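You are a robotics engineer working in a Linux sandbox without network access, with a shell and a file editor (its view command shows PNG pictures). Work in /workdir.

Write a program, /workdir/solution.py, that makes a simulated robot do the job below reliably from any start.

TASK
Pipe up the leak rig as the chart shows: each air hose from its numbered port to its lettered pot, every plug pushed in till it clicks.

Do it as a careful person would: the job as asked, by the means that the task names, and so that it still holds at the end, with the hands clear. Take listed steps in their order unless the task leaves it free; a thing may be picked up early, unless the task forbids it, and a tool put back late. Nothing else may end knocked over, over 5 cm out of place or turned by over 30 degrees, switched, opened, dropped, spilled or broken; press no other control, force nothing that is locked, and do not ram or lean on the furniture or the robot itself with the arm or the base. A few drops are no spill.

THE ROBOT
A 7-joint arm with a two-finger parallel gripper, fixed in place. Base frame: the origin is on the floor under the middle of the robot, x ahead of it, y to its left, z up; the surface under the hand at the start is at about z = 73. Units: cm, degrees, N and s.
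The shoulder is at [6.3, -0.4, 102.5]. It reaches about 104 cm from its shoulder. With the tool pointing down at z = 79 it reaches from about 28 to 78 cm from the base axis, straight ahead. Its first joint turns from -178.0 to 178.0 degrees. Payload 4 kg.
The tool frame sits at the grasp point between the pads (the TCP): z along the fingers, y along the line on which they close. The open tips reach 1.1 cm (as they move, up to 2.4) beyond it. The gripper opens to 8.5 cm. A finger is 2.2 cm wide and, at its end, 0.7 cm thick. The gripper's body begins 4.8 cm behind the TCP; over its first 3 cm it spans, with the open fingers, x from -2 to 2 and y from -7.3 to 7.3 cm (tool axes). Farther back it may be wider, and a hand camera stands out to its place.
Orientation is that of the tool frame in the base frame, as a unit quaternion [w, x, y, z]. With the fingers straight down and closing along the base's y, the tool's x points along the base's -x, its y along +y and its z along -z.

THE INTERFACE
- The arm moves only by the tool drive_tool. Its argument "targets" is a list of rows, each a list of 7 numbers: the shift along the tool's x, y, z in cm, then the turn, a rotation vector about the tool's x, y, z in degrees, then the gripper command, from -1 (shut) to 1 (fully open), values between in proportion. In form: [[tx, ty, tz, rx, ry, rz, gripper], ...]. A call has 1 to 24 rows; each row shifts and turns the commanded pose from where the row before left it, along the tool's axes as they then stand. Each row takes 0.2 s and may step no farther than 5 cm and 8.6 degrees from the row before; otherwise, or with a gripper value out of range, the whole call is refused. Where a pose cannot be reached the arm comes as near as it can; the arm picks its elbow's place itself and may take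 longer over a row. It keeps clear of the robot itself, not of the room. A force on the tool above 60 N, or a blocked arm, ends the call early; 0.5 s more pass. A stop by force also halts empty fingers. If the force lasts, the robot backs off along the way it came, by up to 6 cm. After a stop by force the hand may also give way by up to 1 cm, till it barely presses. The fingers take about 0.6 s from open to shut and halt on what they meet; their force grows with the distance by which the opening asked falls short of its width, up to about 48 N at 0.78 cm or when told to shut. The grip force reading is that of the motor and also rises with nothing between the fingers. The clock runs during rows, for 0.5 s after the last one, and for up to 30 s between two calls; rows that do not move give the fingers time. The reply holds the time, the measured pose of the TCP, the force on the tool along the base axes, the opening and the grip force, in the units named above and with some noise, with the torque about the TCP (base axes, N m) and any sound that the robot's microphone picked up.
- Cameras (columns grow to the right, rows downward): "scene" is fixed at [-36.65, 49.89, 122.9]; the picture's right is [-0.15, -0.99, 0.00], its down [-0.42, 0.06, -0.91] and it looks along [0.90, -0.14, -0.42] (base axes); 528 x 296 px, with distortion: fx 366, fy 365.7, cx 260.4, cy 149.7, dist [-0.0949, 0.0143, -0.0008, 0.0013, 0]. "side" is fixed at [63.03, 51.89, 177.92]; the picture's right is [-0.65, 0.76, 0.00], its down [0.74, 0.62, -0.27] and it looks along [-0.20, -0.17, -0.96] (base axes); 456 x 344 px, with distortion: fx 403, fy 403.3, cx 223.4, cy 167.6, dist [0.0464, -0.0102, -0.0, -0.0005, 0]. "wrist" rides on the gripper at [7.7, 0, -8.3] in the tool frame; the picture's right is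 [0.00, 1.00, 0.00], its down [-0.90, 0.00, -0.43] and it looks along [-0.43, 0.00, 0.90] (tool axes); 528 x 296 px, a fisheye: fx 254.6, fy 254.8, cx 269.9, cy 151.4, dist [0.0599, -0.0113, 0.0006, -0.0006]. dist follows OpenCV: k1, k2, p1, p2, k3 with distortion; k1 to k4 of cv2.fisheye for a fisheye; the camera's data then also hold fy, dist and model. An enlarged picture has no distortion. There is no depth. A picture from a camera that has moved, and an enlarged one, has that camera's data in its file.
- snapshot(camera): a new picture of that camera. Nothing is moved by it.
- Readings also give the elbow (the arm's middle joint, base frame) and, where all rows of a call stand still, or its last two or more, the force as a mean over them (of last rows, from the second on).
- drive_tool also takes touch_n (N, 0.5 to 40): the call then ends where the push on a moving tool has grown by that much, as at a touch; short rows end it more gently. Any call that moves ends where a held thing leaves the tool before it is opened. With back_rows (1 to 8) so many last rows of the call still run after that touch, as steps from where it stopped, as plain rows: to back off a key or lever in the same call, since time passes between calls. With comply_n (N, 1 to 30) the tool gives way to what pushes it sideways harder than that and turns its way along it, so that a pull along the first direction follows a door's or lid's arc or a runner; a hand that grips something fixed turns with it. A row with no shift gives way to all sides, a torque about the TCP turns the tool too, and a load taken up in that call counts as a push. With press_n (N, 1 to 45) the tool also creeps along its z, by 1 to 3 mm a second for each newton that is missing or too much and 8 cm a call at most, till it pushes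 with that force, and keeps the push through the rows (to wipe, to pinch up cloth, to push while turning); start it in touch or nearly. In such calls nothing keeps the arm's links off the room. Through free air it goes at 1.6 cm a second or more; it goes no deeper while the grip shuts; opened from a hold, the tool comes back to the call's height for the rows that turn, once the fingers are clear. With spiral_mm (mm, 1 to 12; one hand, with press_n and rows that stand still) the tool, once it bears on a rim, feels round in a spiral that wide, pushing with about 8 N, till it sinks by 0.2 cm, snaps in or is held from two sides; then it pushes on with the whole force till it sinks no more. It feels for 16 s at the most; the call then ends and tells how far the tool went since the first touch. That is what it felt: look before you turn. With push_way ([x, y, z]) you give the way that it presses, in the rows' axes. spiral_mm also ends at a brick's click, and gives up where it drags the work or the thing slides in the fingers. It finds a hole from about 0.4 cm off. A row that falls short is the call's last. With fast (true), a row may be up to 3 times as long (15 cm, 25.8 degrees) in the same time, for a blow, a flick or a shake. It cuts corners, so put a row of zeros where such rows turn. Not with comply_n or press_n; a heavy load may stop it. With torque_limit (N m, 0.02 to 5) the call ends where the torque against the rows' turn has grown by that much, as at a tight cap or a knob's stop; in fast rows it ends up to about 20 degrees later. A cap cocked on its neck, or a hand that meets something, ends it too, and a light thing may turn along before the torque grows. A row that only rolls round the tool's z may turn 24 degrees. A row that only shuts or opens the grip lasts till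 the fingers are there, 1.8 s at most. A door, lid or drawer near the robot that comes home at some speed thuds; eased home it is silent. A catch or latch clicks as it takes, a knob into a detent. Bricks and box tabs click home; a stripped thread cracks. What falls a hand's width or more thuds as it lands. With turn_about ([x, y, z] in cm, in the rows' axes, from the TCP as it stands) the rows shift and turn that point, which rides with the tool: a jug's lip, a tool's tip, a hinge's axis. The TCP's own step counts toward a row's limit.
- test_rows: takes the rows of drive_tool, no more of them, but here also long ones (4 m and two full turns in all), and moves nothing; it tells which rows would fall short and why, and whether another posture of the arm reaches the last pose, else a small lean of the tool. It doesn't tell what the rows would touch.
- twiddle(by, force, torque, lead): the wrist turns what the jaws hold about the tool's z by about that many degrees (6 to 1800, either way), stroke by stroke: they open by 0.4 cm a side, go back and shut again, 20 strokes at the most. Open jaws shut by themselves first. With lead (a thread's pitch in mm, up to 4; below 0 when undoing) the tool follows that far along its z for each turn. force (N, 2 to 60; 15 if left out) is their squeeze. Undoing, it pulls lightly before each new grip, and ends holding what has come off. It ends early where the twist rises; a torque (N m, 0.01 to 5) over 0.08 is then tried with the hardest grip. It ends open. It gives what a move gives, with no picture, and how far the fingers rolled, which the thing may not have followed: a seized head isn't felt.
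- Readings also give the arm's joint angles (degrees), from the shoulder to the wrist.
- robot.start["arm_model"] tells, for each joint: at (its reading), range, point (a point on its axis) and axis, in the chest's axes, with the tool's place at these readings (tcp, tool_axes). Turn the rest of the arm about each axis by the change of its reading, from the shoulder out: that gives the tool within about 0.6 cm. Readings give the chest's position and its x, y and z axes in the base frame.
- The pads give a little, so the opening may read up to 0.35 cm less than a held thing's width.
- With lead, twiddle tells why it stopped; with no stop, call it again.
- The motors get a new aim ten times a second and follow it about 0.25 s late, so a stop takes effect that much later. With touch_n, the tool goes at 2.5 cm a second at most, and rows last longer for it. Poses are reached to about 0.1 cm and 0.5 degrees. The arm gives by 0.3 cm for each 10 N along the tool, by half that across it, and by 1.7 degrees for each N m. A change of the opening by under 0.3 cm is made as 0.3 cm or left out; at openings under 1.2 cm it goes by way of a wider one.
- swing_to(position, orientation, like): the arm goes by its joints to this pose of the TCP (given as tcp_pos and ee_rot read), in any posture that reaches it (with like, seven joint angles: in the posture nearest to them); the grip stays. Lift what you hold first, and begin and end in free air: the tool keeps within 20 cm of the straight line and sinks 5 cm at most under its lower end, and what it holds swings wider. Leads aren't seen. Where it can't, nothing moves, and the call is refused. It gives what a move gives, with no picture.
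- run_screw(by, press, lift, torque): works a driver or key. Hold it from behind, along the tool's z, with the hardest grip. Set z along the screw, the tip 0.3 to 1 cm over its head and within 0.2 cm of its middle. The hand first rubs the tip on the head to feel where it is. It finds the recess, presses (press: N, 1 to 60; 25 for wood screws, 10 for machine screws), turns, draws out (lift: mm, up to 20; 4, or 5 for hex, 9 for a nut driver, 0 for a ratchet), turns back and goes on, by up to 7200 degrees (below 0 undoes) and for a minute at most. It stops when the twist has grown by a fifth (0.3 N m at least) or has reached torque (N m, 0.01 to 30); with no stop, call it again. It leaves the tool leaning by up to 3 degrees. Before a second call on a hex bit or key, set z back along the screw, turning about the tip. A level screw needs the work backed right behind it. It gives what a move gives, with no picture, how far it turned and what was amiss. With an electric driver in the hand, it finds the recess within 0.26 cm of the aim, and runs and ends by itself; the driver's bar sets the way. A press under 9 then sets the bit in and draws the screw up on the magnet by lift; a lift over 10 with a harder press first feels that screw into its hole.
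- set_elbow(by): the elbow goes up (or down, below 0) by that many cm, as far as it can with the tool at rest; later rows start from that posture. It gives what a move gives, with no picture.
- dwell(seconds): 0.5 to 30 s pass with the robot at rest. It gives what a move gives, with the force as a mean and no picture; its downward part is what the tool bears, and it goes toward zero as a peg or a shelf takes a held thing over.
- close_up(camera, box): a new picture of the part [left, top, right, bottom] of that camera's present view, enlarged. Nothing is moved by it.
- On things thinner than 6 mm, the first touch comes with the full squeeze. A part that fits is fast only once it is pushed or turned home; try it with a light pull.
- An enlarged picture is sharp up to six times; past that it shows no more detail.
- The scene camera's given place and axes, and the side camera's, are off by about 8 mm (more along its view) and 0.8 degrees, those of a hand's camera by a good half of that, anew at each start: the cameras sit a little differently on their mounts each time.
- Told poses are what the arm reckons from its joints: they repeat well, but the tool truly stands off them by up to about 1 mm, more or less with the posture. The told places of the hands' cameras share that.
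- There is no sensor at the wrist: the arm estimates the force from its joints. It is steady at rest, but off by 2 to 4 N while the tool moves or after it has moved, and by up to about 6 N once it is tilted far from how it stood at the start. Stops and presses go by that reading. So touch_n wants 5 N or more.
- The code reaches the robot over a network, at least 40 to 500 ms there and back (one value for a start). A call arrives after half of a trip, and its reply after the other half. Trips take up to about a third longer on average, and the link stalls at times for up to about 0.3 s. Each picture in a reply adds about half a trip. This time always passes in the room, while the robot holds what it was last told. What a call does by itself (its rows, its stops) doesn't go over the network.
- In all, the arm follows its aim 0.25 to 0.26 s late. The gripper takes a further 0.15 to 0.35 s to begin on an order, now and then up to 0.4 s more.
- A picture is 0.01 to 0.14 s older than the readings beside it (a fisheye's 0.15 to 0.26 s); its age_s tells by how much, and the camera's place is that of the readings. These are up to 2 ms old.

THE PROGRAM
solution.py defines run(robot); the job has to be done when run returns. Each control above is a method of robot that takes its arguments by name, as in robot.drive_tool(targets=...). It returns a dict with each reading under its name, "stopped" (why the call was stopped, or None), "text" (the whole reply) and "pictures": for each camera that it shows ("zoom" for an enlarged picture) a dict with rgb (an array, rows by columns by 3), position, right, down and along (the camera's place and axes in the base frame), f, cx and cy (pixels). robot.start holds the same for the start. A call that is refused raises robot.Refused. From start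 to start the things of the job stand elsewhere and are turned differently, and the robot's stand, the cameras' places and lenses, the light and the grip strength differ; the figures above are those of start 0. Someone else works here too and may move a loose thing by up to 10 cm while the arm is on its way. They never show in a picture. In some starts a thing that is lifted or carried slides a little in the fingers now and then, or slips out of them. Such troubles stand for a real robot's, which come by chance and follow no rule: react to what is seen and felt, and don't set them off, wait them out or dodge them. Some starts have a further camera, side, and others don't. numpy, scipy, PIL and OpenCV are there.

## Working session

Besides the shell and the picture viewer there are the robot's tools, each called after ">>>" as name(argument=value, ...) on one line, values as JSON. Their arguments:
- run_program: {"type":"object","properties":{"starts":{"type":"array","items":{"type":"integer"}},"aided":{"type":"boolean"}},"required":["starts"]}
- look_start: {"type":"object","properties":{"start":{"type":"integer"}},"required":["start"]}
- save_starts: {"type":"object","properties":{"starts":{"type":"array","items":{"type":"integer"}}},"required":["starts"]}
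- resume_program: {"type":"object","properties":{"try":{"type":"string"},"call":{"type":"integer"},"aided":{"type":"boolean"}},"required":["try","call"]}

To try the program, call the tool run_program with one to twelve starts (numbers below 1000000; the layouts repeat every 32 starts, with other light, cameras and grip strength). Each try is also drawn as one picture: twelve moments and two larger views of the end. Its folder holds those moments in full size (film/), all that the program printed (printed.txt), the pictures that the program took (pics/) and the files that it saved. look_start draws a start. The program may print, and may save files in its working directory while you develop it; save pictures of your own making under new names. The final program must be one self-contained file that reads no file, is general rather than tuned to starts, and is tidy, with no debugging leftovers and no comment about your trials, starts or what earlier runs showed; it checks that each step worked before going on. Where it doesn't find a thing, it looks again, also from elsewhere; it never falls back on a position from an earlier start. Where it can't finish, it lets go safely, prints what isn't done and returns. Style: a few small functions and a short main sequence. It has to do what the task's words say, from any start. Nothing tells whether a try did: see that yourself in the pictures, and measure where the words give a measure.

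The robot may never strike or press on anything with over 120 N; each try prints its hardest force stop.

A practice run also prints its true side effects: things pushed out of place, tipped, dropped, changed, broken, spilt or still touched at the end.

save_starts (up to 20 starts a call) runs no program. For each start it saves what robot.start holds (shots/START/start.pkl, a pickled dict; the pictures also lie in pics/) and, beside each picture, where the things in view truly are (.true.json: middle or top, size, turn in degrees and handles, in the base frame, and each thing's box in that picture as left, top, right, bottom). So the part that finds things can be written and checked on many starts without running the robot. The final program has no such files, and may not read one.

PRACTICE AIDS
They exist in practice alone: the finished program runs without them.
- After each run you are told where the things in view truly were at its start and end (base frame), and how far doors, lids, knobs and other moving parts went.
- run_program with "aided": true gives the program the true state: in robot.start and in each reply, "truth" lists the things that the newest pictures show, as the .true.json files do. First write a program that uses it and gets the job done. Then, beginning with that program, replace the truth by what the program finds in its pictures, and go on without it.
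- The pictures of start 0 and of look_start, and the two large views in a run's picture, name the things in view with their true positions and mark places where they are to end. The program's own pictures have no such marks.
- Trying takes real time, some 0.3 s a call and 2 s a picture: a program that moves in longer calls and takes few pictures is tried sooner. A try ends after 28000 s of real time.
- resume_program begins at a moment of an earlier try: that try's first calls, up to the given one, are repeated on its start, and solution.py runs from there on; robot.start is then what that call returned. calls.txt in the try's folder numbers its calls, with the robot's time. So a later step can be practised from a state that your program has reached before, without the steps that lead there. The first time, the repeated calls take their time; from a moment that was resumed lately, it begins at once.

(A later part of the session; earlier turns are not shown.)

```bash
cd /workdir && cat src/z_dbg.py src/t_e1.py src/t_e2.py src/t_p.py src/t_res.py mkres.py lg.py ed.py pushes.py; ls runs; ls shots | head -50; nproc
```

```text
# ---- development only
import pickle, time, sys, os, copy, traceback, base64, zlib
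np.set_printoptions(precision=2, suppress=True, linewidth=200, legacy='1.25')
LOG, G, T0, STATES, RESUME, SHOTS = [], {}, time.time(), [], None, True
_print = print
def note(*a):
    with open('dbg.txt', 'a') as f: _print(*a, file=f)
def print(*a):
    note('TROUBLE', *a); _print(*a, '@', G['arm'].robot.n)
def show(g): return g and (round(float(np.degrees(np.arctan2(*g.hold.axis[::2])))), g.opening, round(float(g.tool[2, 1]), 2), round(float(g.cost), 1), g.q.round())
def true_offset(p):
    T = [np.array(t['centre']) for t in G.get('truth') or [] if t.get('name') == 'hose plug']
    return T and (min(T, key=lambda t: norm(t - p.centre)) - p.centre) @ G['arm'].tool
class Spy:
    def __init__(s, robot): s.r, s.start, s.Refused, s.n = robot, robot.start, robot.Refused, 0
    def __getattr__(s, k):
        def call(**kw):
            try: r = getattr(s.r, k)(**kw)
            except s.Refused as e: note('   !! refused', k, str(e)[:150]); raise
            s.n += 1
            if r.get('stopped'): note('   !!', k, r['stopped'], '@', s.n)
            if 'out of reach' in r.get('text', ''): note('   !! out of reach', r['joint angles'])
            if r.get('heard'): note('   heard', r['heard'], '@', s.n)
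            if k == 'close_up' and kw['camera'] == 'wrist':
                a = G['arm']; f = sys._getframe(1); G['truth'] = r.get('truth')
                while f.f_code.co_name in ('picture', 'picture_at', 'look'): f = f.f_back
                LOG.append(dict(tag=f"{f.f_code.co_name}@{s.n}", pic=r['pictures']['zoom'], tcp=a.tcp, tool=a.tool, width=a.width, truth=r.get('truth'), q=a.q, seated=dict(a.bench.seated)))
            return r
        return call
def shot(tag, half=30):
    a = G['arm']; p = a.robot.start.get('pictures', {}).get('scene')
    if p is None or not SHOTS: return
    X = a.tcp * .5 + a.bench.world([0, 6, 6]) * .5; c = (X - p['position']) @ np.array([p['right'], p['down'], p['along']]).T
    u = c[:2] / c[2] * p['f'] + [p['cx'], p['cy']]; h = half * p['f'] / c[2]; H, W = p['rgb'].shape[:2]
    try: r = a.robot.close_up(camera='scene', box=[float(x) for x in (max(0, u[0] - h), max(0, u[1] - h * .6), min(W - 1, u[0] + h), min(H - 1, u[1] + h * .6))])
    except a.robot.Refused: return
    LOG.append(dict(tag=f"S-{tag}@{a.robot.n}", pic=r['pictures']['zoom'], truth=r.get('truth')))
def save():
    a = G['arm']; b = a.bench
    pickle.dump(dict(log=LOG, origin=b.origin, axes=b.axes, chart=b.chart, err=a.camera_error, states=STATES, routes=G.get('routes'), start=a.robot.start), open('log.pkl', 'wb'))
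def wrap(name, after=True):
    f = globals()[name]
    def g(*a, **k):
        if name == 'plug_in':
            A = G['arm']; note(f'== state {len(STATES)} call {A.robot.n} t={A.reply["time"]:.0f} real={time.time() - T0:.0f}')
            STATES.append(dict(call=A.robot.n, bench=copy.deepcopy(vars(A.bench)), err=A.camera_error, args=a[2:], opening=A.opening))
        try: return f(*a, **k)
        finally:
            if after: shot(name)
    globals()[name] = g
for _n in ('hang_and_trail', 'arch_over', 'let_go'): wrap(_n)
wrap('plug_in', False)
_init, _look_round, _run = Arm.__init__, look_round, run
def _i(s, *a): _init(s, *a); G['arm'] = s
Arm.__init__ = _i
def look_round(arm, bench):
    if RESUME:
        vars(bench).update(RESUME['bench']); arm.camera_error = RESUME['err']; G['routes'] = RESUME['routes']
    else: G['routes'] = _look_round(arm, bench)
    return G['routes']
def run(robot):
    spy = Spy(robot)
    if RESUME:
        pics = {k: dict(v, rgb=np.zeros(v['rgb'], np.uint8)) for k, v in RESUME['start']['pictures'].items()}
        spy.start = {**RESUME['start'], **robot.start, 'pictures': pics}; spy.n = RESUME['call']
    try: _run(spy)
    except Exception: traceback.print_exc(file=sys.stdout)
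    finally:
        save(); _print('seated', ''.join(G['arm'].bench.seated), 'goes', len(STATES), 'real', round(time.time() - T0))
def connect(arm, bench, colour, sockets):
    arm.opening = 0; arm.trail = [arm.q]; bench.hoses.pop('yellow')
    hold = hold_at(50, .6); socket = 'D'
    lean = bench.axes @ heading(np.array(LEAN)); d = bench.axes @ heading(np.array(WAY))
    tool = tool_holding(hold, -UP, lean); target = bench.socket(socket) + UP * (FRONT + 4)
    goal = arm.best_posture(target - tool @ hold.centre, tool, margin=None)[1]
    foot = np.append(target[:2], bench.origin[2]); start = arm.tcp + arm.tool @ hold.centre
    places = [start + 9 * UP] + [foot + r * d + h * UP for r, h, _ in PATH] + [target]
    _print(goal)
    arm.carry(hold, np.array(places), (0, *[p[2] for p in PATH], 1), goal); shot('a', 38)
    seat(arm, bench, colour, hold, socket, lean)
    for k in range(2):
        shot('b', 38)
        for t in LOG[-1]['truth']:
            c = bench.local(np.array(t['centre']))
            if t['name'] == 'hose plug' and 8 < c[0] and c[1] < 14 or t['name'] == 'air hose' and c[2] > 2: _print(c, t.get('tilt'))
        if k == 0: arm.robot.dwell(seconds=15)
    raise Trouble("end")
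def connect(arm, bench, colour, sockets):
    arm.opening = 0; _print('at', arm.q)
    def go(q):
        q = np.array(q, float); tcp, tool = [v[0] for v in arm.chain.forward(q[None])[:2]]
        try:
            arm.take(arm.robot.swing_to(position=tcp.tolist(), orientation=np.roll(Rotation.from_matrix(tool).as_quat(), 1).tolist(), like=q.tolist()))
            _print('ok', q, arm.q.round(), (arm.tcp - tcp).round(2))
        except arm.robot.Refused as e: _print('refused', q, e)
    go([13, 20, 12, 107, 105, -36, 99]); go([14, 20, 7, 103, 82, -18, 115]); go([13, 20, 12, 107, 105, -36, 99])
    go([18, 21, -9, 90, 15, 39, 162]); go([13, 20, 12, 107, 105, -36, 99]); go([15, 20, 1, 98, 60, 25, 130]); go([15, 20, 1, 98, 60, -25, 130])
    go([15, 20, 1, 98, 60, 8, 130]); go([15, 20, 1, 98, 60, -25, 130]); go([15, 20, 1, 98, 60, 1, 130]); go([15, 20, 1, 98, 60, -25, 130])
    raise Trouble("end")
LEAN, WAY, PATH = 180., -30., [(22, 29, .4), (27, 29, 1), (27, 21, 1), (17, 16, 1), (8, 13, 1)]
RESUME = pickle.loads(zlib.decompress(base64.b64decode(b'eJyd3XucnVV97/GEkHCph6KiolIaKijSGHMnCZd5kgBJyIUkQAUE0yFMLhoyIZkIiFUUoogj2HZoqyAXL7WoJy/FHkRf6KRaLccilYsX0KIgIgoqCtYLHj171p7vTPb7ySO08wdkPvOb7++31vqu51n72XvWunjPqx44cOyYoa+/Gji8f8813Rs3DixZ0D/+7J5Na9YPDLEJvVs2rNuwaaD/+Zu2nbv5wsmr1/Ru6Zl87raNfRu6t2zpvnCg/1mrt/Ss6d20tW/LtjV9A3870D++RA7077XpnHbI3w4sGbN9YMHYswfePrBq4PAlY5eM2z6wfu/+8ef0Xbi5Z+hX9lg7e+Adl7V/Oq5/7NEDy5cvP/H3ra/ynyVj+gbOfseCA//1gd8cc9zM46tfX3vwvWNPn1+d0fO/Jr38+FXVQOvH/Xt2X9CzdWD9Xuv3HUq2/lkjqZaMe9vA+gPesWDRR3Yc3Dvj5oe7DvrS2pueuPzhrjHDX8PfD+bnY3b/dXH7f493lXTj1/Zu23TOwGX949es797St7vE20vaAzfe/28ff9Upi6sn/+0lX7vvhBUdVf+hcrfffsf3Jrzssa6/es3if5p47h1dqz920wFXnX7f4JvK9/cPXlp+/u2u3+zznkfO735kMHV+bOlpj7zh5ke7fl++vlPKfdtA/4StPd19Pee0BrV//Prera2+GhrecVtaqFbFsveMHS5j/mkvHTPmss2LTrjjC1OqGT9/6/qlW5ZX7/qHavWZp62qwtcddvPVb/5QM3/ZtPt+9YvzRvl7T/vhHTd9sx4fbvxX3nnQHg//0Um1+HDjxwyeNPOFXfX46aX+Uf6Tr+/42IwjplZ3FJ3lNT626DTz5A23f8KtR65OU53hxq8t/Twaf8oxz3vu1e+eWq0vfFmNX136uZlHP9z+ke/8961/c+U7R3lTPeHqv6fkHY3/zAcuunDsL6dWe5T+WVbjM0s/NPPoh9sPcuOtP7ypzvDoTNz3we+sO2tadU3hS0fiw/+j9NuyRq6O/SA33jrliX9bmRfTqlml30brDN9Q+qGZq2N75cZbp9z4h4/fb+wT41eMxD9W/D+9Glf6YWmN2y559MOtR2689awqfp5efbWM49JGHp1w6w+3Hrk64ZmP4dZ5S/Ht9Oq1ZRyX1Pj7ik4zT95w2xtu/fLoHFz8OaM6sozLaN5w65Sr4/wNt55Li69mVHuW/l/SyKMfbp1y472eh1unPDo/Kn6bWV1b6j9xJD78ztL/Sxq5Ot6Pwq1Tro71ryh+m1m9rvATG3l0wm2XvCk+Pg93nRBue+XRv7n4c2Y1u7R3tB658bZXbrzrJbnx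rpfkTfHpn3D756AyL2ZVdxV+YiOPfvj40m/1+PCm+NQT7voq3HWUXH37861lHs2qriv9sLiRR0eeOsPtH7k64U065RXAh0a567Fw111y89qfj5R5emR1d4lf3MijE76x9Gc9PrwpPu0Nt5/DXb+Fu06Tq2O/yRO/vMz3I6tzi86ikXi58dcXnXp8eFN8+kGecQ+3/+XqhDfpPPm7f/zi5z83yl03ys3ruMgT/8/lenJktVfRWVTjc0v8aL/Jm+LT3nDHS65OeJNO+i3c8ZWr7/jKm/QzLuGOu1x9x12u/oQyLotr7QpXP1z9cPVd54f7ukZue/Xni8r1fHZ1T4lf1MijEx4fGq8/5emHcH0rV0ffytOf4fpZrr5+ljfpZ7zC9bncvPpcbl59Hu59R25e/S83r/4P1/9y8zov5OZ1XoT7elluXueRPPEXl/t7fV7Im+LTLnnaFe48kqvvPJI36affwp13cvM67+TmDTev81FuXuej3LzOx3Dno9y8zke5eZ2P4c5HuXmdj3Lz+hwj3OcwcvOGm9f59XBZ782pzQt59OXRl6dd4c4LufrOC3mTfsYr3HkhN6/zQm5e50W480JuXueF3LzOi3Dnhdy8PneSG68/5YlfWta99XGXN8WnH+Tph3DHV66+4ytX3+dmcvV97idvircex+Wmst6bU3tuJo++PPrhtksenQPL/XRu7fmYvCk+ecN9TihXJ1wd2/umcn2bW3sOJm+Kj3647ZVH56Hi/6Nqr9PDfe4hb4pPPeE+L5Kr4/MieXwuz/XkxOLDo2rPMeTJK0/ecJ8jydXxOZI89Yfbz3L17Wd5k779Y//L1bf/5erneak64eqER+fjZV4fVc0pfLT/5alfnrzh+kGujn6Qp3659esfuXn1j9y84ebVV3Lz6iu5efVVuPNdbl79Jjevfgv3ub3cvPpTbl6f5z+/XM+Prr3elDfFJ688ecP1v1x9/S9v0k9/hjtf5OZ1vsjN63wJd77Izet8kZvX+RLufJGb1/kiN6/zJdz5Ijev80WevG8s9/26P+XRl0dfrr7+lKuvP+VN+um3cP0pN6/+lJtXf4brT7l59afcvPpQrr4+fLCsi46pjYs8OvImndQZbv/L1bf/ywfpJlzYs3Fj7/m7+RBalc/CzR+zfMyYp3sTX970JnXeJNL84Xaa3DdNnFzypnjf3HFyhVuPXH0HUd70kP9/+mZBXkTfUPp/4f/4YUtePG4q47Ww9iI03Beh4b4ITT3qWKe8Scc6fbgkV8f25kWr7ZX7otj65b4YdNGSF00uluRN8b4oc7EU7oci5OqHqx/e9GLBF03W/z99MWKd4b55Gp43SV1M+iaX3EVpeJOOi1LftJWrb51ZPBj/310M5CLvQzy5NwUfbof7sFqujg+r5dbp9VmuTlN7fTNoUfFDvR/kyStP3nD7QR6dA8o4HjvyMDM68tQf7oeC5OqHqx8e/TcUnxxbexgoj748+uE+vJWrYz/IrdN+kKtvP8ij/93ik65aP8ijL49+uO2VJ773da/6ixddVdU+DCNvik/94X7YW5749197+TuW3VbVPrQT7od25E3xySs3rx+Okkfna3d+9taLn6rXI4+OXB0/1Lr3+J/99JOT59XWn/Km+OjL095w171y9f2Q8FGzD33JD7rrdcqjI1fHeuTRmVv4/NqH+uTRl6cfwvMhwMSfW/w5v/ahOHnyytXxQ4lydaw/3A95hr/5Ox9+b/91Kxq5OuHph/ADL5w346WfruuER+f6Mi/q7ZJHJ7x8mHz7ikaufnjqDE/95rUf5OrbD+Fpr/r2jzz6d5d5Xa/nuhK/YORD9YmXpx551gl3Ff0FtXkhj748+uF+yF+uvvXL1b94qB/+dDR+fLmeHFeb7/Lklatj/XJ1rP8Lc/7oW3OOWFL92Wsv+NE7vzZjREcenfDLvnr/ip8fNbMWH94Un7z/tfHY/c49a0n1F+/76J8M7j2qH2498qZ49a1Trk5TneEZ35dff9686989Wn/05dGXR1+u/q3jnnPpYb11/XD1w9UPb9LP/Aq3/+Xmtf/l5g03r+Ny5t0f7Lv7C0uqx2cd/6nT3j99pB55U3zqCXe85Oo4XvK0S552hTuOcvM6jnLzOo7hjqPcvI6j3LyOY7jzTm5e592VE7754Qm/XFJdXvjo+IbrB3lTvPrhaVe4PpGrr0/kTfrpt3B9IjevPpGbV5+E6xO5efWJ3Lz6JFw/yKP/+XIfWTrih9Qpj468SSd1husrufr6St6kn34I129y8+o3uXn1W7h+k5tXv8nNq9/C9ZvcvPpNnry/KPfrpdWhhU8b0ZdHXx79cP0mV0e/ya0zPP0Trg/l5tWHcvPqw3B9KDevPpSbVx+G60O5efWh3Lz6MPzgMu6za3nD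zRtu3kvLOM4ZiT+8rGfqPpQ3xUdfnnaF60+5+vpT3qSffgvXn3Lz6k+5efVnuP6Um1d/ys2rP8P1p9y8+jP8sdKuI2vxq0re2TX9cONvKfr1+PCmeOvR/3J19P+ry/qt7nN5dOTq6Ge5OvpZnvGVZ3zD9bPcvPpZbl79HK6f5ebVz3Lzxm/q60O5+uHq61u5+uHqhzfp22/6X25e/S83b7h5nS/y5L2irGPr80LeFJ86w50XcnWcF/K0N1yfh7+txB9ZyxveFG9efShXRx/KrT884xWuP+Xm1Z9y8+rPcP0pN6/+lJtXf4brT7l5vZ7Lk/dfynp7WfW5knfUz/Loh+t/eVN86pFbz8TCZ9V09K28Kd684ebVz3L19bO8ST/jG66f5ebVz3Lz6udw/Sw3r36Wm1c/h+tnuXn185NlfV73rTw68iad1B+un+XqxLfWo5/l6uhzuTr6XG67wjMu4fpfbl79Lzev/g/X/3Lz6n+5efV/uP6Xm1f/y5P3ZWVdvaw6reQd9ac8+vLoh+tzuTr6XG6dnyl8Vk0nXB19LldHn8utJzzjFe68kJvXeSE3r/Mi3HkhN6/zQm5e50W480JuXueF3LzOi3D9f0ZZDy+rfl7qnFrj+lzeFJ865akzPD5UX9/K1de3cnX0rdw69W24vpWbV9/Kzatvw/Wt3Lz6Vm5efRuub+Xm1bfvKuvVUb9FRx4duTr6U66OfpMbr6/kTfHWqa/k6edwfSU3r76Sm1dfhesruXn1lTx5d5b13vKqv+QdHXd59MP1ibwpPvWEO+5ydbzOhOsHuTr6QW7/OL5PlHXI8uqlJX7KSF658fazvCk+dYafUubRrFq8/Slvilc/PP0gjz/D7eeXlvva8mpniR/tn3D7Ta5OeOoMtz/l6qTfjLc/5ea1n+Xq2M+nl+twvX/k0Qm33+RN8eb9SZmPM2s64erYb/KmePOGx1f95bq0vDqj8NF2hds/8uSVJ2+47ZWrE96kY/32jzz6g+V6clL1yLmXb/rEca8ciQ+3H+Tq2D/hfm5Ero79I2+KT//8vFwH6u2SRyfc9sqN9/3ucNsrV8fPRcgzvuH2z2FlXp9UHXTDZ2946PzJNW4/yFOPPPWE2165Or6/H27/yKNzWpmnJ1Ur7nn8nhd89BUj8eG2V65OeOoJt3/CfX8w3H6Qm9d+eGeZj/V2yaMTbnvlTfHmtV1ydXzfM9x++M4123980PNWVJfudejeS+6fVOO2V5688uQN9/01uTq2V574C2b96dtvnlyvX2687ZI3xadd4bZLro7vGz7nq7dMXLGoXr88OnJ1bFe476vK1bdd8sR/bMOqz/ywe0V1y9xXHfWmZ4/WLzfe9sqb4tPecN+PC7e9cvV9H/n4cY+dfMlF9XbJoxNuu8KtU66O7xuG2y55dO4fmi9XrageK9fJPx+JD7ddcnV8/0huvO2Vd8yLHSuqieW6d0TnPNpRr1+uTnjHPG1xn8eG2y65+r6PUObFbfX65R3z67Z6u+TGW7+8Kd46ba88Oh8dmhcPrKhOKdeTl4/Ey423H+RN8akz3Oc/cnXsH3nijxuaL0/V2yU33ucV4dYpV8fnqGVePG9ldVm5bhzeOV9a3DrlHfNuF66+9cvV8XlLuO1t39fq9cs774P1dsmb4jvvv6M86+1wX9eH2w9y89oPzy73wXp75dEJt71y461fbrzt+ki5r9XrlEcn3Drlxvs8Idz65er4nEqe8Q0/sOQ9tqYfrn549Mt8vKjeP/KO+XtRvX/kTfHmtd/k6tifcuNvKte9Yxu59YSnn+V5Xhdu/8vNa/+31wMN172rGq57VzVc965quO61uM83wu1/ufo+Bwu3P8Pth/PL+qHeLrnx3k/lTfGpJ9znJHJ17Dd5U7x57ef9y3qj3q5w10Xy5A13HStvik+d4a7b5er4Oivc1/tydXy9H+7zDbk6Pv8Jd9zl6jju5fr5QH1cwu3/cPtT3nF9fqDen3Lj7We58fZn+DfG7vP5vzlyXi0+vON+tAvvuB+1+L4zj/7FF19b1wnvuN4+NarTuW6s1yNv0um4bj81mld965RH/z/Lem9VLb74ZNGq6kVlXh/dyDt8uAtPneEXl/vXMdz36zrhie+874/yTj+vqv6o1F818s75MspT541lHOvx4ceu7z381++rRuqRJ2/71NV1W3p6Nu1mr7j3jRxYestLx4zJwYzuARB+03O+9ZXBu+p86cf61p3+WDNPLeHfL3+DvrIW/6byt/KjPAcwZi8EuXshyJM33HbJm+LT9+G2N9x2ydVvam/4buuZMxqfAx5LPRtXNPLodBwIub0e36Qfrk7xw6rR+Bzw2Ob1AyfDoxNu/Z3xTforazpLis5ofA5yfGGpv37gZHh05Bn3cNvVyet5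rTPcOnPAY9OBk9lDoolHP1z97AGpvjw64eYNt13h5m3aY1IenXDrDFe/aa/K8Ka9Lc0b7jjKjbeeHJDYdMCjewKFW2e49cjVsZ4cYOgBlfLohFt/uPXIo5MDBs0rN97rj9x468mBfh5cKY9OuHWGW488Otnr1L3Qwq0n3Ou/XH3ryR6l5pVHJ9z7lNx468yeph6wKY9OuHWGW488OjnoyYMr5cZbZ7j3cbk61pkDdtwLSh6dcOuXG++6Jdz1mDw62TvWPb3CrV+ujusuufHWn71drUceHXnuy+HWH+46R66+7ZInPnvHetCovCk+9YfbD+Gui+Tq294cnOJeffLohNsuufGui+TG2y554rMXr3sihtsueVN8+j/c9WG47ZJHP3vuuhdsuAe0ypviU2e4dcqj4966TTz64dYT7jpQbrx1Zg9dD+6TR0eeOsM9GFPeFO8ewK4z5eq7d1q4/SOPTvYM9kA2ufH2m7wpPnXKPWAh3AMW7Ge5+vazXH33bJarE66O62e59buXXrh+kEcnezk7jvKm+OSVe6BBuAcp6Ae5efWD3Lz6IdyDauXm1Sdy8+qTcPcCl5tXX8nN617gcvW9fob7ukmujnvBhutnuTr6OXtse4CkPDryJh338Nb/cvX1v7xJP34I1/9y8+p/uXn1f7j+l5tX/8vNq//D9b/cvPo/XH/K1dGf2UPdPcXl0ZE36aQfwvWtXH19K2/Sd+95/Sw3r36Wm1c/h+tnuXn1s9y8+jlcP8vNq5/DfX4iVydcHX24o6yj6n6TN8VHX57+CddvcvX1m7xJP/0frt/k5tVvcvPqt3D9JjevfpObV/+E+xxM3hRv3nDz6kN59HP2guMub4pPPXLPiHB85eo7vnL1Ha9w+zNnLFiP3HifU8mb4lO/3LMjwuPPcJ8fyqOfMxx8/iOPjrxJxzMowlNnuP0jN6/9Izev/RNu/8jVD1c/XH2fG8vV9+yOE8r1vKv2XEsefXn0wx1fuTqOr9w6Hd9wx1duXsdXbl7HN9zn1XLzOu5y8/ocXq6+4/6xcl3tqj0nlEdHro4+kaujT+Rprzz9HK6v5ObVV3Lz6qtwfSU3r76Sm1dfhesruXn1lTx59ylnC9TPfgnXJ/Km+OSVmzc87Q3XV3Lz6iu5efVVuL6Sm1dfyc2rr8L1ldy8+kpuXv0jj/7R5WyZ+hlB8qb41BOuf+Tq6B952hWuT+Tq6xN5k37GK1yfyM2rT+Tm1Q9y9fVDzqqyf+TRkTfpeEaW/SBX334on3Hb8+yN23p28xG33+6Rj7hdv3DMmGwjk49PJ6U8KeVJKXc7FD+mLo++3G1PwtV/U/nYYVdNP1z9cPUfKn++UdcJj062E7FOuduPhMf64dYvN6/1y81ru+Tqh6v/oTu+dsXqPauaTnh0sp2I9cvdrsT65W5XYrvk5rVdcvPaXrn64ep/s3w8uK4THp1sM2Kd8tQpT/+EW7/cvNYvN6/tkqsfrn4+1quOHxvO9iPWL3e7EuuXp9/CbZfcvLZLbl7bK1ffjz2H+7FneXSyjYn1y6Mvd5uU8PRbuO2Sm9d2yc1re+Xqh6t/3tXvf/WkO+s64dHJNinWKU+d8vRPuPXLzWv9cvPaLrn64ep/sMyLeTWd8OhkWxXbJW+KT16527aEpz/Dba/cvLZXbl77Qa5+uPr+mYk8OtnOxTrlqVOe/gm3frl5rV9uXtslV98/nwn3z2Tk0cm2MNYpT53y9E+49cvNa/1y89ouufr++U/4McX/dZ3w6GR7GeuXR1+e+uXpt3DbJTev7ZKb1/bK1Q9Xf3OZF3Wd8OhkWxvrlKdOefon3Prl5rV+uXltl1z9cPU/UObF/JpOeHSybY71yzu3BajXL0+/hdsuuXltl9y8tleufrj6Xy/zoq4THp1s12Od8tQpT/+EW7/cvNYvN6/tkqsfrv4+ZV7UdcJHHq0Ob/tj/fKRR67wkUe98JFHvcPcdsnNa7vk5rW9cvXD1T+6zIu6Tnh0st2QdcpTpzz9E279cvNaf7j1y9XpLT4fjc/2ROaVJ6887Q23Hrn64eo31RmuzvuLDxd0Xh921PXlHderHfW88o7r1S5c/XD1m+oMV/9rxT8LOuf1bfW88o7rzG31vPKO68wuXP2mesLVCVdn7+KfUZ1sW2Reedolz/wKt0556pSbt6nOcHWOKr4ajc/2R+rLO/+MvZ5Xnrxy9cPVb6ozXP1NxVcLOufj81bW6pF3zOtdeMd1o8WtR65+uPrh6jfVH65+uPo3FL8dxzqkXqe8cz1TrzPcOuXqW2e4dWa7JHm2bXm4PM88huvqKO+8Po/yzuv/ympp2V7j2Jp+uPrh0c/2KdGPjjw68iad1CnPdSPc+uXmbao/3Lzh5vX9ILl5fT9Ibl63Mwr3/ZRs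h7L7bSVW1ratkHdsc7ELT95wx1duXsdXbl7HN9zxlZvX8ZWb1/ENd3zl5nV85eb1/T65+k3jfn25Phw/opPtXHa7/cgDdZ/Ioy93Gxl9Eq5P5ObVJ3Lz6pNwfSI3rz6Rm1efhOsTuXn1Sfhut4l7oGGbuAdGx12du8v6pO6HcHUmlPv78awrVo5sa9PEO9cbK2vb4Mjd9ie8Y7u2p+q+lZtX38rNq2/D9a3cvPpWbl59G65v5ebVt3Lz6k+5+rvddu+pUf80cfM2+SrcvOHRz7ZO+lAeHXmTTuqUZ1zC9aHcvPpQbl59GK4P5ebVh3Lz6sNwfSg3rz6Um1cfytX3/Sm5eX3fJ9z3d+Tq+77J68v6vO5DeXTkTTqpM1y/ydXXb/Im/Yx7uH6Tm1e/yc2rr+Tq66tw3yeVN8Vbj++Thvs+qdy8+lBuXt9/DNefcvM2+dP39eTm9X09uXl9X0xuXt8nyjZ6u329sKjuq/Ddrv8X1f0T7vvs8qZ48+ofecfrhUV1/8jNq3/k5tU/4fpHbl79Izev/gnXP3Lz6h+5eX3/VK6+fst2i34uRd65XfOq2udSwvWVvGNd3V33ldy8+ipcX8nNq6/k5tVX4fpKbl59JTev/pGrv9ttTrvr/llQ3jdZVf1zWVeM3pfl0ZGr431frr73/XA/9yVXR9/KrVPfhutbuXn1rdy8+jZc38rNq2/l5tW34fpWbl59KzevvpWrr2+/XZ6jjvotOvLoyNXRn3J1/LxiuP6Uq6M/5U36Ga9w/Sk3r/6Um1d/hutPuXn1p9y8+lCuvj4M3+06bceqanlZ//C6YxfesU7bhXes03bUfShXXx+G+7nZcH0lb4pXX1+F6x+5+rt9vbCj4fXCjobXCzsaXi/saHi9sKPh9cKOhtcLOxpeF+xoeF2wo2Fdd9vouHc+Z677R66OPgnf7fr2tnp7s930I2Wdf9SIjjw6cnVslzw688vzpVXVW8vr39G84dYjV0efy1Nn+G6vn887uVaPvCm+4/rQ4tYvV8e/C5Cr798FhPv5f7n69k/7deLJ1UHlPjWX16Gj3Hj7Td75urXeXrn6tksenT8urzvq9cuNt/5w/x5HnjrlGZdw/55Frr798E9lXX1ydXOZ76Ptkkcn3H6QG+/fJcmb4q3T9so75ulF9XbJjbdd4f7dlrzjOnBRvb1ydWxXez1wcrWiXN/mNvLOdcUo71xX1PtBro5/fydvijev/SCPzrZyX6u3V26875OGW79cHevcr9zXTq5+VPicRh4deeoJt11ydXx/UN4Ub177ocyXB+rtknfMxwfq9Ydbp1wd62nfN0+uLi18To1bp7zzvnxy7X0HeVN853283q5vlfvaKbU65dGXRz/cdoVbv1x96w+3/r5yX6vXL49+uPXIO3y46JTq4JJ3dqdvd+HGW0+4z4Hl6vg+Qrj1t+8Xp1S3FD67kXfej0Z55/2o3l65OrZLbrz1zyv3i3r98uiE+76PvCk+7Q23fnl07ivX+VOqVYWP1ik33naFW79cHessvt1xSvVYiT+ykXf4fxeefgi3XeG+rydX3/f1wm1v+3per1/eeV+o1yM33rwfLtftU6q3lfgjG3l0wq0z3OdXcnWsvyrX53o98ujI08/h1hnu61+5+j4nCbe98g7fPu/UWrvkxvv6Pdz65epYZ/s6X69H3nm/OLXWz+G+fperY/3/q1zP6/XIoxPu62W58db5j+U6XM8brn/CfX0abj3h5i0+uaiuL+/wYYu7/g/POl/u6x25+r6eDbdd7etwvf7w3d8XTm24L5zacF84tXa/C/f+K++YLy3u+kduvOvPcNfJcuN9XSY33vEKd1y2lvtIvZ/D7c9w1zPy1BPu+k1uvOvecPst3P5pH1d39sbuNa/bzV4+h47s5fOX08eMybFHT3e8UXiO83iobOe+qpGnTeHt42/q8eFN8fFU+AvKsQh1nXB1wtX5eDl+oq4Trs6J5ViNeny48aUfto/G53iRT5RjZVY28uiEF/3H6vHhxjsuHXw39YSr81fluJZ6fHjic+xI+3ia0TrlxtsP4c8v8asaeXRyjEi7/lGd8OKf65q5OtYfbj1ydYp/7hqNz/EiHismj0647ZIbb3vDrV+ujvXnOBKPCZNHJ9z2yo23Trnx1pnjQqxTHp1w6wy3Hrk61pNjLzxuTB6dcOsPtx65OtaTYw48hkwenXDrD7ceuTrWk+3xPQ5MHp1w6w/3uiTP9T/c+rN9useZhVunPHnDvX7KjbeebLt9dLn/njBSf7jHloVbvzx5w70vyI23XfLEZxtt65Qbb/3h1ilXxzqz/bXHqMmjE2794a4H5OpYf7Z99rg0eXTCrT/c9YxcHevPNsUefyaPjjz+DLdd4a7f5Orbrmyf6/Fn8ujI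R/ZOGOa2N9z1qlx925VtXT3+TB4deeoMt71ydVw3ypvizet6Uq6O/ZZtUT3OTB4deeoJtz/l6rjOlBtvv4XbD9lG1WPL5NGXp13h9o9cHdercuPth/dfe/k7lt1W1Y7rkkdHnvrlee893P6Rq2//hGfdK3fdK1fffvvanZ+99eKnqtpxUfLoyFNPuP0pV8f+DHf9L1fHfti7zMd5teNC5NGRp55wnwPI1fF4Gnl8Ep51r/Guz+Xmtd+OKvN3Xm27fnl05Kkn3P6Uq2N/ytMP8ny2Ltz+l5vX/pebN9y8vk4J93WK3HjHcVO5Ls2rbYcuj4487Qp3fOXqOL7y9I88/ROuH+Tm1Q9y8+qHcP0gN69+kJtXP4R7vJRc/XD1vd7K1fd6G+7rU7k6+vaGcl+YV9vmXR4deeqRp73h+lyuvj6XN+lnvMKdF3LzOi/k5nVehDsv5OZ1XsjN67wId17Izeu8kJvX4//k6jsvwn2OIVcnXB39L4/OPWWdMK92TIC8KT555emfcOeRXH3nkbxJP+Me7vySm9f5JTev8yvc+SU3r/NLbl7nV7jzS25e55fcvM4jufrOo/A8z1Hf52ly9cPVdx7Jo7NXWR/Or/lfbrx+ljfFp055+iFc38rV17fyJv34J1zfys2rb+Xm1Z9y9fVneJ6/qe9zQrn64errQ3l05pZ1bH285E3xyStPu8IdF7n6jkt4nhPKfZ4pVz9cHftfHp1zy7prfu25pbwpPnnDrV8enevLfXB+7bmZvCk+eeUZL3nmV7jPFeXm9Tmq3LzhyXt3ue7Nrz0fkyevPHnlySs3r/0sN6/9LDev/RxuP8vNaz/LzdvUz3m+rU54dCaU68mC2vM9eeqUR1/epJ86w/WD3Lz6QW5e/RCuH+Tm1Q9y8+qHcP0gN69+kJvX92Xk0ZlTrocLqgnlvrZ4RCd8TllvLK7FhzfFp73hPl+Vp065ecPNG25e/Sw3r36Wm1c/h+tnuXn1s9y8+jlcP8vNq5/l5tW3cvX1rVx934+Tq6+fN5b77Kifm3jyhutzeVN8+j98Y1k/13XC1QlXx+fz8vSD3Ly+3xHufJSr73yUN+nbLuej3LzOR7l5nY/hzke5eZ2PcvM67+TqO+86xmt7w7hvbxj3XebXdWXdtaC6u6y3F9e48yJcn4frZ3lTfPo//LryOqKuE65OuDrOC3n6J1yfy5virVOfh+tnufr6Wa6+vpWrr2/D9ac8OneV9WH9ehiuH+SpP9xxlzfFZ9zD7yp+PrEWb//LbZf9H24/y6Mzvqyjjqv1Q7jtlaf+8LQr8bPLfa2uM6mcGbVo5DPg4avLWUmjPP32xXKm2eKRz4aH/6qczbW49jdw8tT5+aKztLYnhNx497T4RdF/eh6dcPfgObz0Q72ecHXCm3TcgyrcPcleXfq5riOPTrg6Lyv6y2p/0yaP357uDFv1m850lSf+6c44de+EcM+MajrTUp68TWc5yhPfdIahPPFNZ/rJE990Zp088U1nuMkT33SmmTzxTWd5yRPfdLaVPPFNZzrJm+I7z1Kon73TdCaSPPrZS9i9c+TRkUfn6faC3e2eQ7vZo9Q9BRMvT7x7KXXo/4E9ltxbJXvwqCOPjjw62VNHHXl0hv4WZ9tVe+w/pnz177Oxe2vf6q09PZsG/mrg8PUn1f48Z8m47UN/m7PgwAum/dvBb3h9awF25Lu2Hbx8RTX2wf3237a5Lbh+XvPvHbtp35/tc/4x1fX3XvnUG//P0uqj876x8vYtw783vfn3DvnorIWvWnh0dd0P9rr5ps8vrsZfu+C2Q4YbsH5R8+9tvHHrd/b/7srqh09+6eqTfnJM9btLr1x2RPLNbf69G1f8/W+nvmBpNft7r9lnj2fPqH6+6W1X7zf8e9v6x/ecs65na/2vl5Y8N3+8dNvYMfm6uP2/xwcv2+vQvZfcf3h1348Hv3jYdd8ebP//scE9njtjwW++flx1wQW3XvpnH75/8PYv3Th34QseG3xo8y2f/OtPH1+NP/rNa6+9/uGugaPK/wdXHzTlU399xAk7533/q5/8yukPdr3md8u/fdiRPxq8fNy7v/6Sw47declH/v2Nz/79fV3P2f6rz71t3I+73rJiz9uveeEpO8d0fD3eNfyh9535PvUO/+HWzv9q19e1rl1v1ydfsnbL0tP/Yuchbznss6869Addr9v/2a+854UPd/3lnrM3vHPtKTt/P3vbJW+95Add3ZecduEF//z9riVnXPvTF73hlJ33Drfz3uF2//1tP3ri2X9yfPWsN3+uWj3z0cG3jP/tDd//xncHv3nEx7pPfuKE6sVfWnvTE5c/PPiRHQf3zrj54cErtr774kmXLK6Om/2XRxx6zQ8Gu++cc/dH3vP9wRmX3vPV585cXKV/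07LLyoeap1Sfn/qVxYef+NPBe7bes+beO7/ctfnLV/7+yU/tUx3651f0v/GpBwcPXn3Ntj2/8MOu425d/7qLXnPCzu8O9+9n2v/vOv2Hj35r4X/O29ke83E9W7bsZsQntA0zZbD3V4fd//4Pd73k3jMemf3RO7pe0PtPbz3r3z88+OQtazc/svymwT2/3n/Wkke/OfiuJ09acfP4q7vaB9p3b1nXstHc/rHHDSx/+0D/Xr2bezZt2LRuYGF1yPCUHL+1r3tL39B07N9ra1/v5s095wws79+zr+eCvoHTXt1yWd+Gc3vmTpwyecq+fWs2r97cu3XuxFfPmDF59sxJE6dPmXzkpIlTpxw5eeqss/bt6Vm9pbev9dNW7KSJ5T9Th/911r5re7es6en4WRv3re7r3XLett38aN2WDZtXn7/hnL71cyfOnjxz2r5rW4X3bFk9rDRl8tR9X9u7YVPfxO5N6zb2DFU1ffrkaZMmTps5ec6kia+YPXnWpImzWr/YKnPy7EkTZ88c+u/U6bMnz2mVuvHs3vNbvzFt6uRZUydNnFP+O3XGlMnTWz9cs75na9/EVkM39G3o3ZTCXtFu0JRpk2eMxHRfUPK+Os2cMmVau/hJE1/9inw/0geT6Jmzzhpo9XOrdwcWxln9ew338cBZA4cvrE7YeHvr6ysLq2M/OX3oa2F1xpeP2fyBb+zb0z+h3dslLr89+o+uxyE9/eNLvzXEj4btMzIiTxu6ywgN+WnfUln/s3YdpoGFXZ9+z9DXe/uftetgtZtXtX+0sJrz8Nqhr4U7D5k+3M6VE9vZqv3Wtn9Unbp1+EfdZ5ZOabWojGJbauY1h//i81eeubB6yeyVj24/+JZWWP8bHli444Ce/v06x7OzWRfnH9Xp1505JNFq1ujYDsUOhY90Z9cRsx589KAFrxjthaEfD4bWu/0PD09PT//emzes6du2pZVraAaO37qmZ1NP+efeIwU330RKj5w8f+eqWw7e/ujPFlXvHerPT79m+C9gt2xYt77vD/z2e/d+8bWvefkXBqf/6ycmb/rAT0cub+0rxzm95/+h1L/r+eVD3TfcN3jK9z509b9O/HjXW7eeMPBfE3482E7dvbG3dZH5A3fNfX59/bpPPtb1zv83JPMvg+P2ufxP1/zkvvZvj13bstPrv9ueEHusuaD13eYTigta313Y+u7sm4e/Wzv03eu/VbqhVfGGrbtr7vh2zsPn/WzN7WctuWXwWX9741tXLn5X1ysWHPTog7NOHGyVvfoflp7a1dH88ef2ntOzcaB/wpbuczZ0t/4xvntdz+qtQ34+bf+zl9318/5xW9adPbDs8LHL9t9jybi3D7Tu2edvGSrgmY7djoUPvOGAK+ZXrf/uWHjDsdUXfnH4mVc+eOYzHLtXbvrA2FvHrxoes8eHG/OiwWc0dkdtvuOyu+5/rOu3N/7srmVnr+iqPvidz+13zbe6ntnYJbqdcm7XsFpJvf4LC6veu9vjMTxy93eM3GNl7g6PXO+97UtD08jt2c448e/f/cdvmPXRHV3Lnrji5L5D3z7YPe3UKUfcuKBr+P+DHSO219oNW9f3XNizy5Dd/uO/Xr/l44esv3PX4dpz64ZznvlM++DmY/b9xiUnVe2ZtrhqffeBzcesfYajVX77Aw8NXvbkt77xlq2PdP23ZtqY3rfs+cUrf9D166kP7zjsoe91/d0hV2w778V3PsOZdsnKxe+7+KVfHjyg+O1Lg5de+5WP/MfXfjIyWhdO2XWevS7jU0brnCeGR7KM1oUz2j97unn23Wue/aHP/suHuy7bfsbdt37v0lxWLm67rRp8hvPsU3fc+/y3//kerUE7beyy28aWQdvWv0/3lnNXt39naOj26O4bvpUMlKt961bSrrl1K3nh8M1l5Z8M3ZeOad1Kyi3i5a1bybaDb2ndJYZuJQW1biVbWvelnlzud/Z8d/imMPyPchnfufriYTr8j57m2GrktnL2xKeL3XlWNUyH/9EQ26py89AtNFVWB3pb2fnyHQcMdUO7hBcON3fw27e3VxGJa/94UpYU++eeO23oxrnysfaPZw712eYPtm6oLxn+x/zHh9B57R/PL3163sLqyFuG77fzZ7Tvt+2Fy2vLYqC1cGlXtLCa174qDP94/fBIjKxrprVXAK1G7tl9wYaRG+9I00b+MXLrLDfeB94y4dD/fOWLF3b96P9uf7x3w3Hcl79x3rYrDvm7kxcO3nFD90O/7PndwsHHvtR1wHPG39r+8UPfu/XuM7ZftrDrkZde/L7FKy9Z2PXxdqvbP35kn3uuOvCI97TifvfFc8/8zf9e2HXTRTe1/nlW+8fff9ZNV/3wgU+0fvtF5fa/cLBq3Rh+duNv2z9ecOMRU06d1r2w60UsDlpt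nLB1Y+viU1r5jvZXT/+41spvgM5L7zzn9uElzz59vb0bV++6NBnMkmNkEZLMDUuTweF6yo+7UmXoiF5PT2u2TdjSu62vvTRZP70V3z926kD/2PkDPevnlu+mDazf3rN+Xvn39NZP5rV+sqh8N6P13fGt704q381sfbdgoKU4+f8DzjcrKw==')))
# python3 mkres.py RUN STATE  -> src/t_res.py ; prints the call to resume from
import sys,pickle,base64,zlib,numpy as np
from lg import load
d=load(sys.argv[1]); s=dict(d['states'][int(sys.argv[2])]); st={k:v for k,v in d['start'].items() if k!='truth'}
st['pictures']={k:dict(v,rgb=v['rgb'].shape) for k,v in st['pictures'].items()}
s.update(start=st,routes=d['routes'])
open('src/t_res.py','w').write('RESUME = pickle.loads(zlib.decompress(base64.b64decode(%r)))\n'%base64.b64encode(zlib.compress(pickle.dumps(s))))
print('call',s['call'],s['args'])
import pickle,sys,glob,cv2,numpy as np
from show import tile
def load(run): return pickle.load(open(glob.glob(f'runs/{run}/log.pkl')[0],'rb'))
if __name__=='__main__':
    d=load(sys.argv[1]); sel=sys.argv[4:]
    ims=[]
    for i,e in enumerate(d['log']):
        if sel and not any((s.isdigit() and int(s)==i) or (':' in s and int(s.split(':')[0])<=i<int(s.split(':')[1])) or (not s[0].isdigit() and s in e['tag']) for s in sel): continue
        im=e['pic']['rgb'][...,::-1].copy(); cv2.putText(im,f"{i} {e['tag']}",(3,22),0,.8,(255,0,255),2); ims.append(im)
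    tile(ims,int(sys.argv[2]),'v/t.png',int(sys.argv[3]))
import re
def sub(path, old, new, count=1):
    s=open(path).read(); assert old in s,(path,old); open(path,'w').write(s.replace(old,new,count))
def put(path, name, text):
    """replace the function or method called name"""
    s=open(path).read(); m=re.search(r'^( *)def %s\(.*?(?=^\1(?:def |class |@|# ---)|^\S(?<=\n\S)|\Z)'%name,s,re.S|re.M)
    ind=m.group(1); L=s[m.start():].split('\n'); k=1
    while k<len(L) and (not L[k].strip() or L[k].startswith(ind+' ')): k+=1
    while not L[k-1].strip(): k-=1
    open(path,'w').write(s[:m.start()]+(text.strip('\n')+'\n' if text else '')+'\n'.join(L[k+(0 if text else (1 if ind else 2)):]))
import sys,re,glob
for f in sorted(glob.glob(f'runs/{sys.argv[1]}*/dbg.txt')):
    print(f); out=''
    for l in open(f):
        m=re.match(r'    (-?[\d.]+) \[ *(\S+) +(\S+) +(\S+) *\] (\S*)',l)
        if m: out+=(' |' if m[2]==m[3]==m[4]=='0.' else f' {m[1][:4]}/{float(m[4]):.0f}'+('*' if m[5] else ''))
        elif re.match(r'(red|blue|green|black|yellow) \w ',l):
            if out: print(out)
            out=' '.join(l.split()[:2])
        elif l.startswith('  lean'): out+=' '+l.split(']')[0][7:]+']'
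    print(out)
003_start0
004_start0
005_start0
006_start5
007_start0
008_start0
009_start0
010_start0
011_start0
012_start0
013_start0
015_start9
016_start127
016_start14
016_start18
016_start3
016_start42
016_start5
016_start53
016_start90
017_start0
018_start0
018_start5
019_start0
020_start0
021_start0
022_start0
023_start0
0
1
10
11
12
13
14
15
16
17
18
19
2
20
21
22
23
24
25
26
27
28
29
3
30
31
4
5
6
7
8
9
2
```

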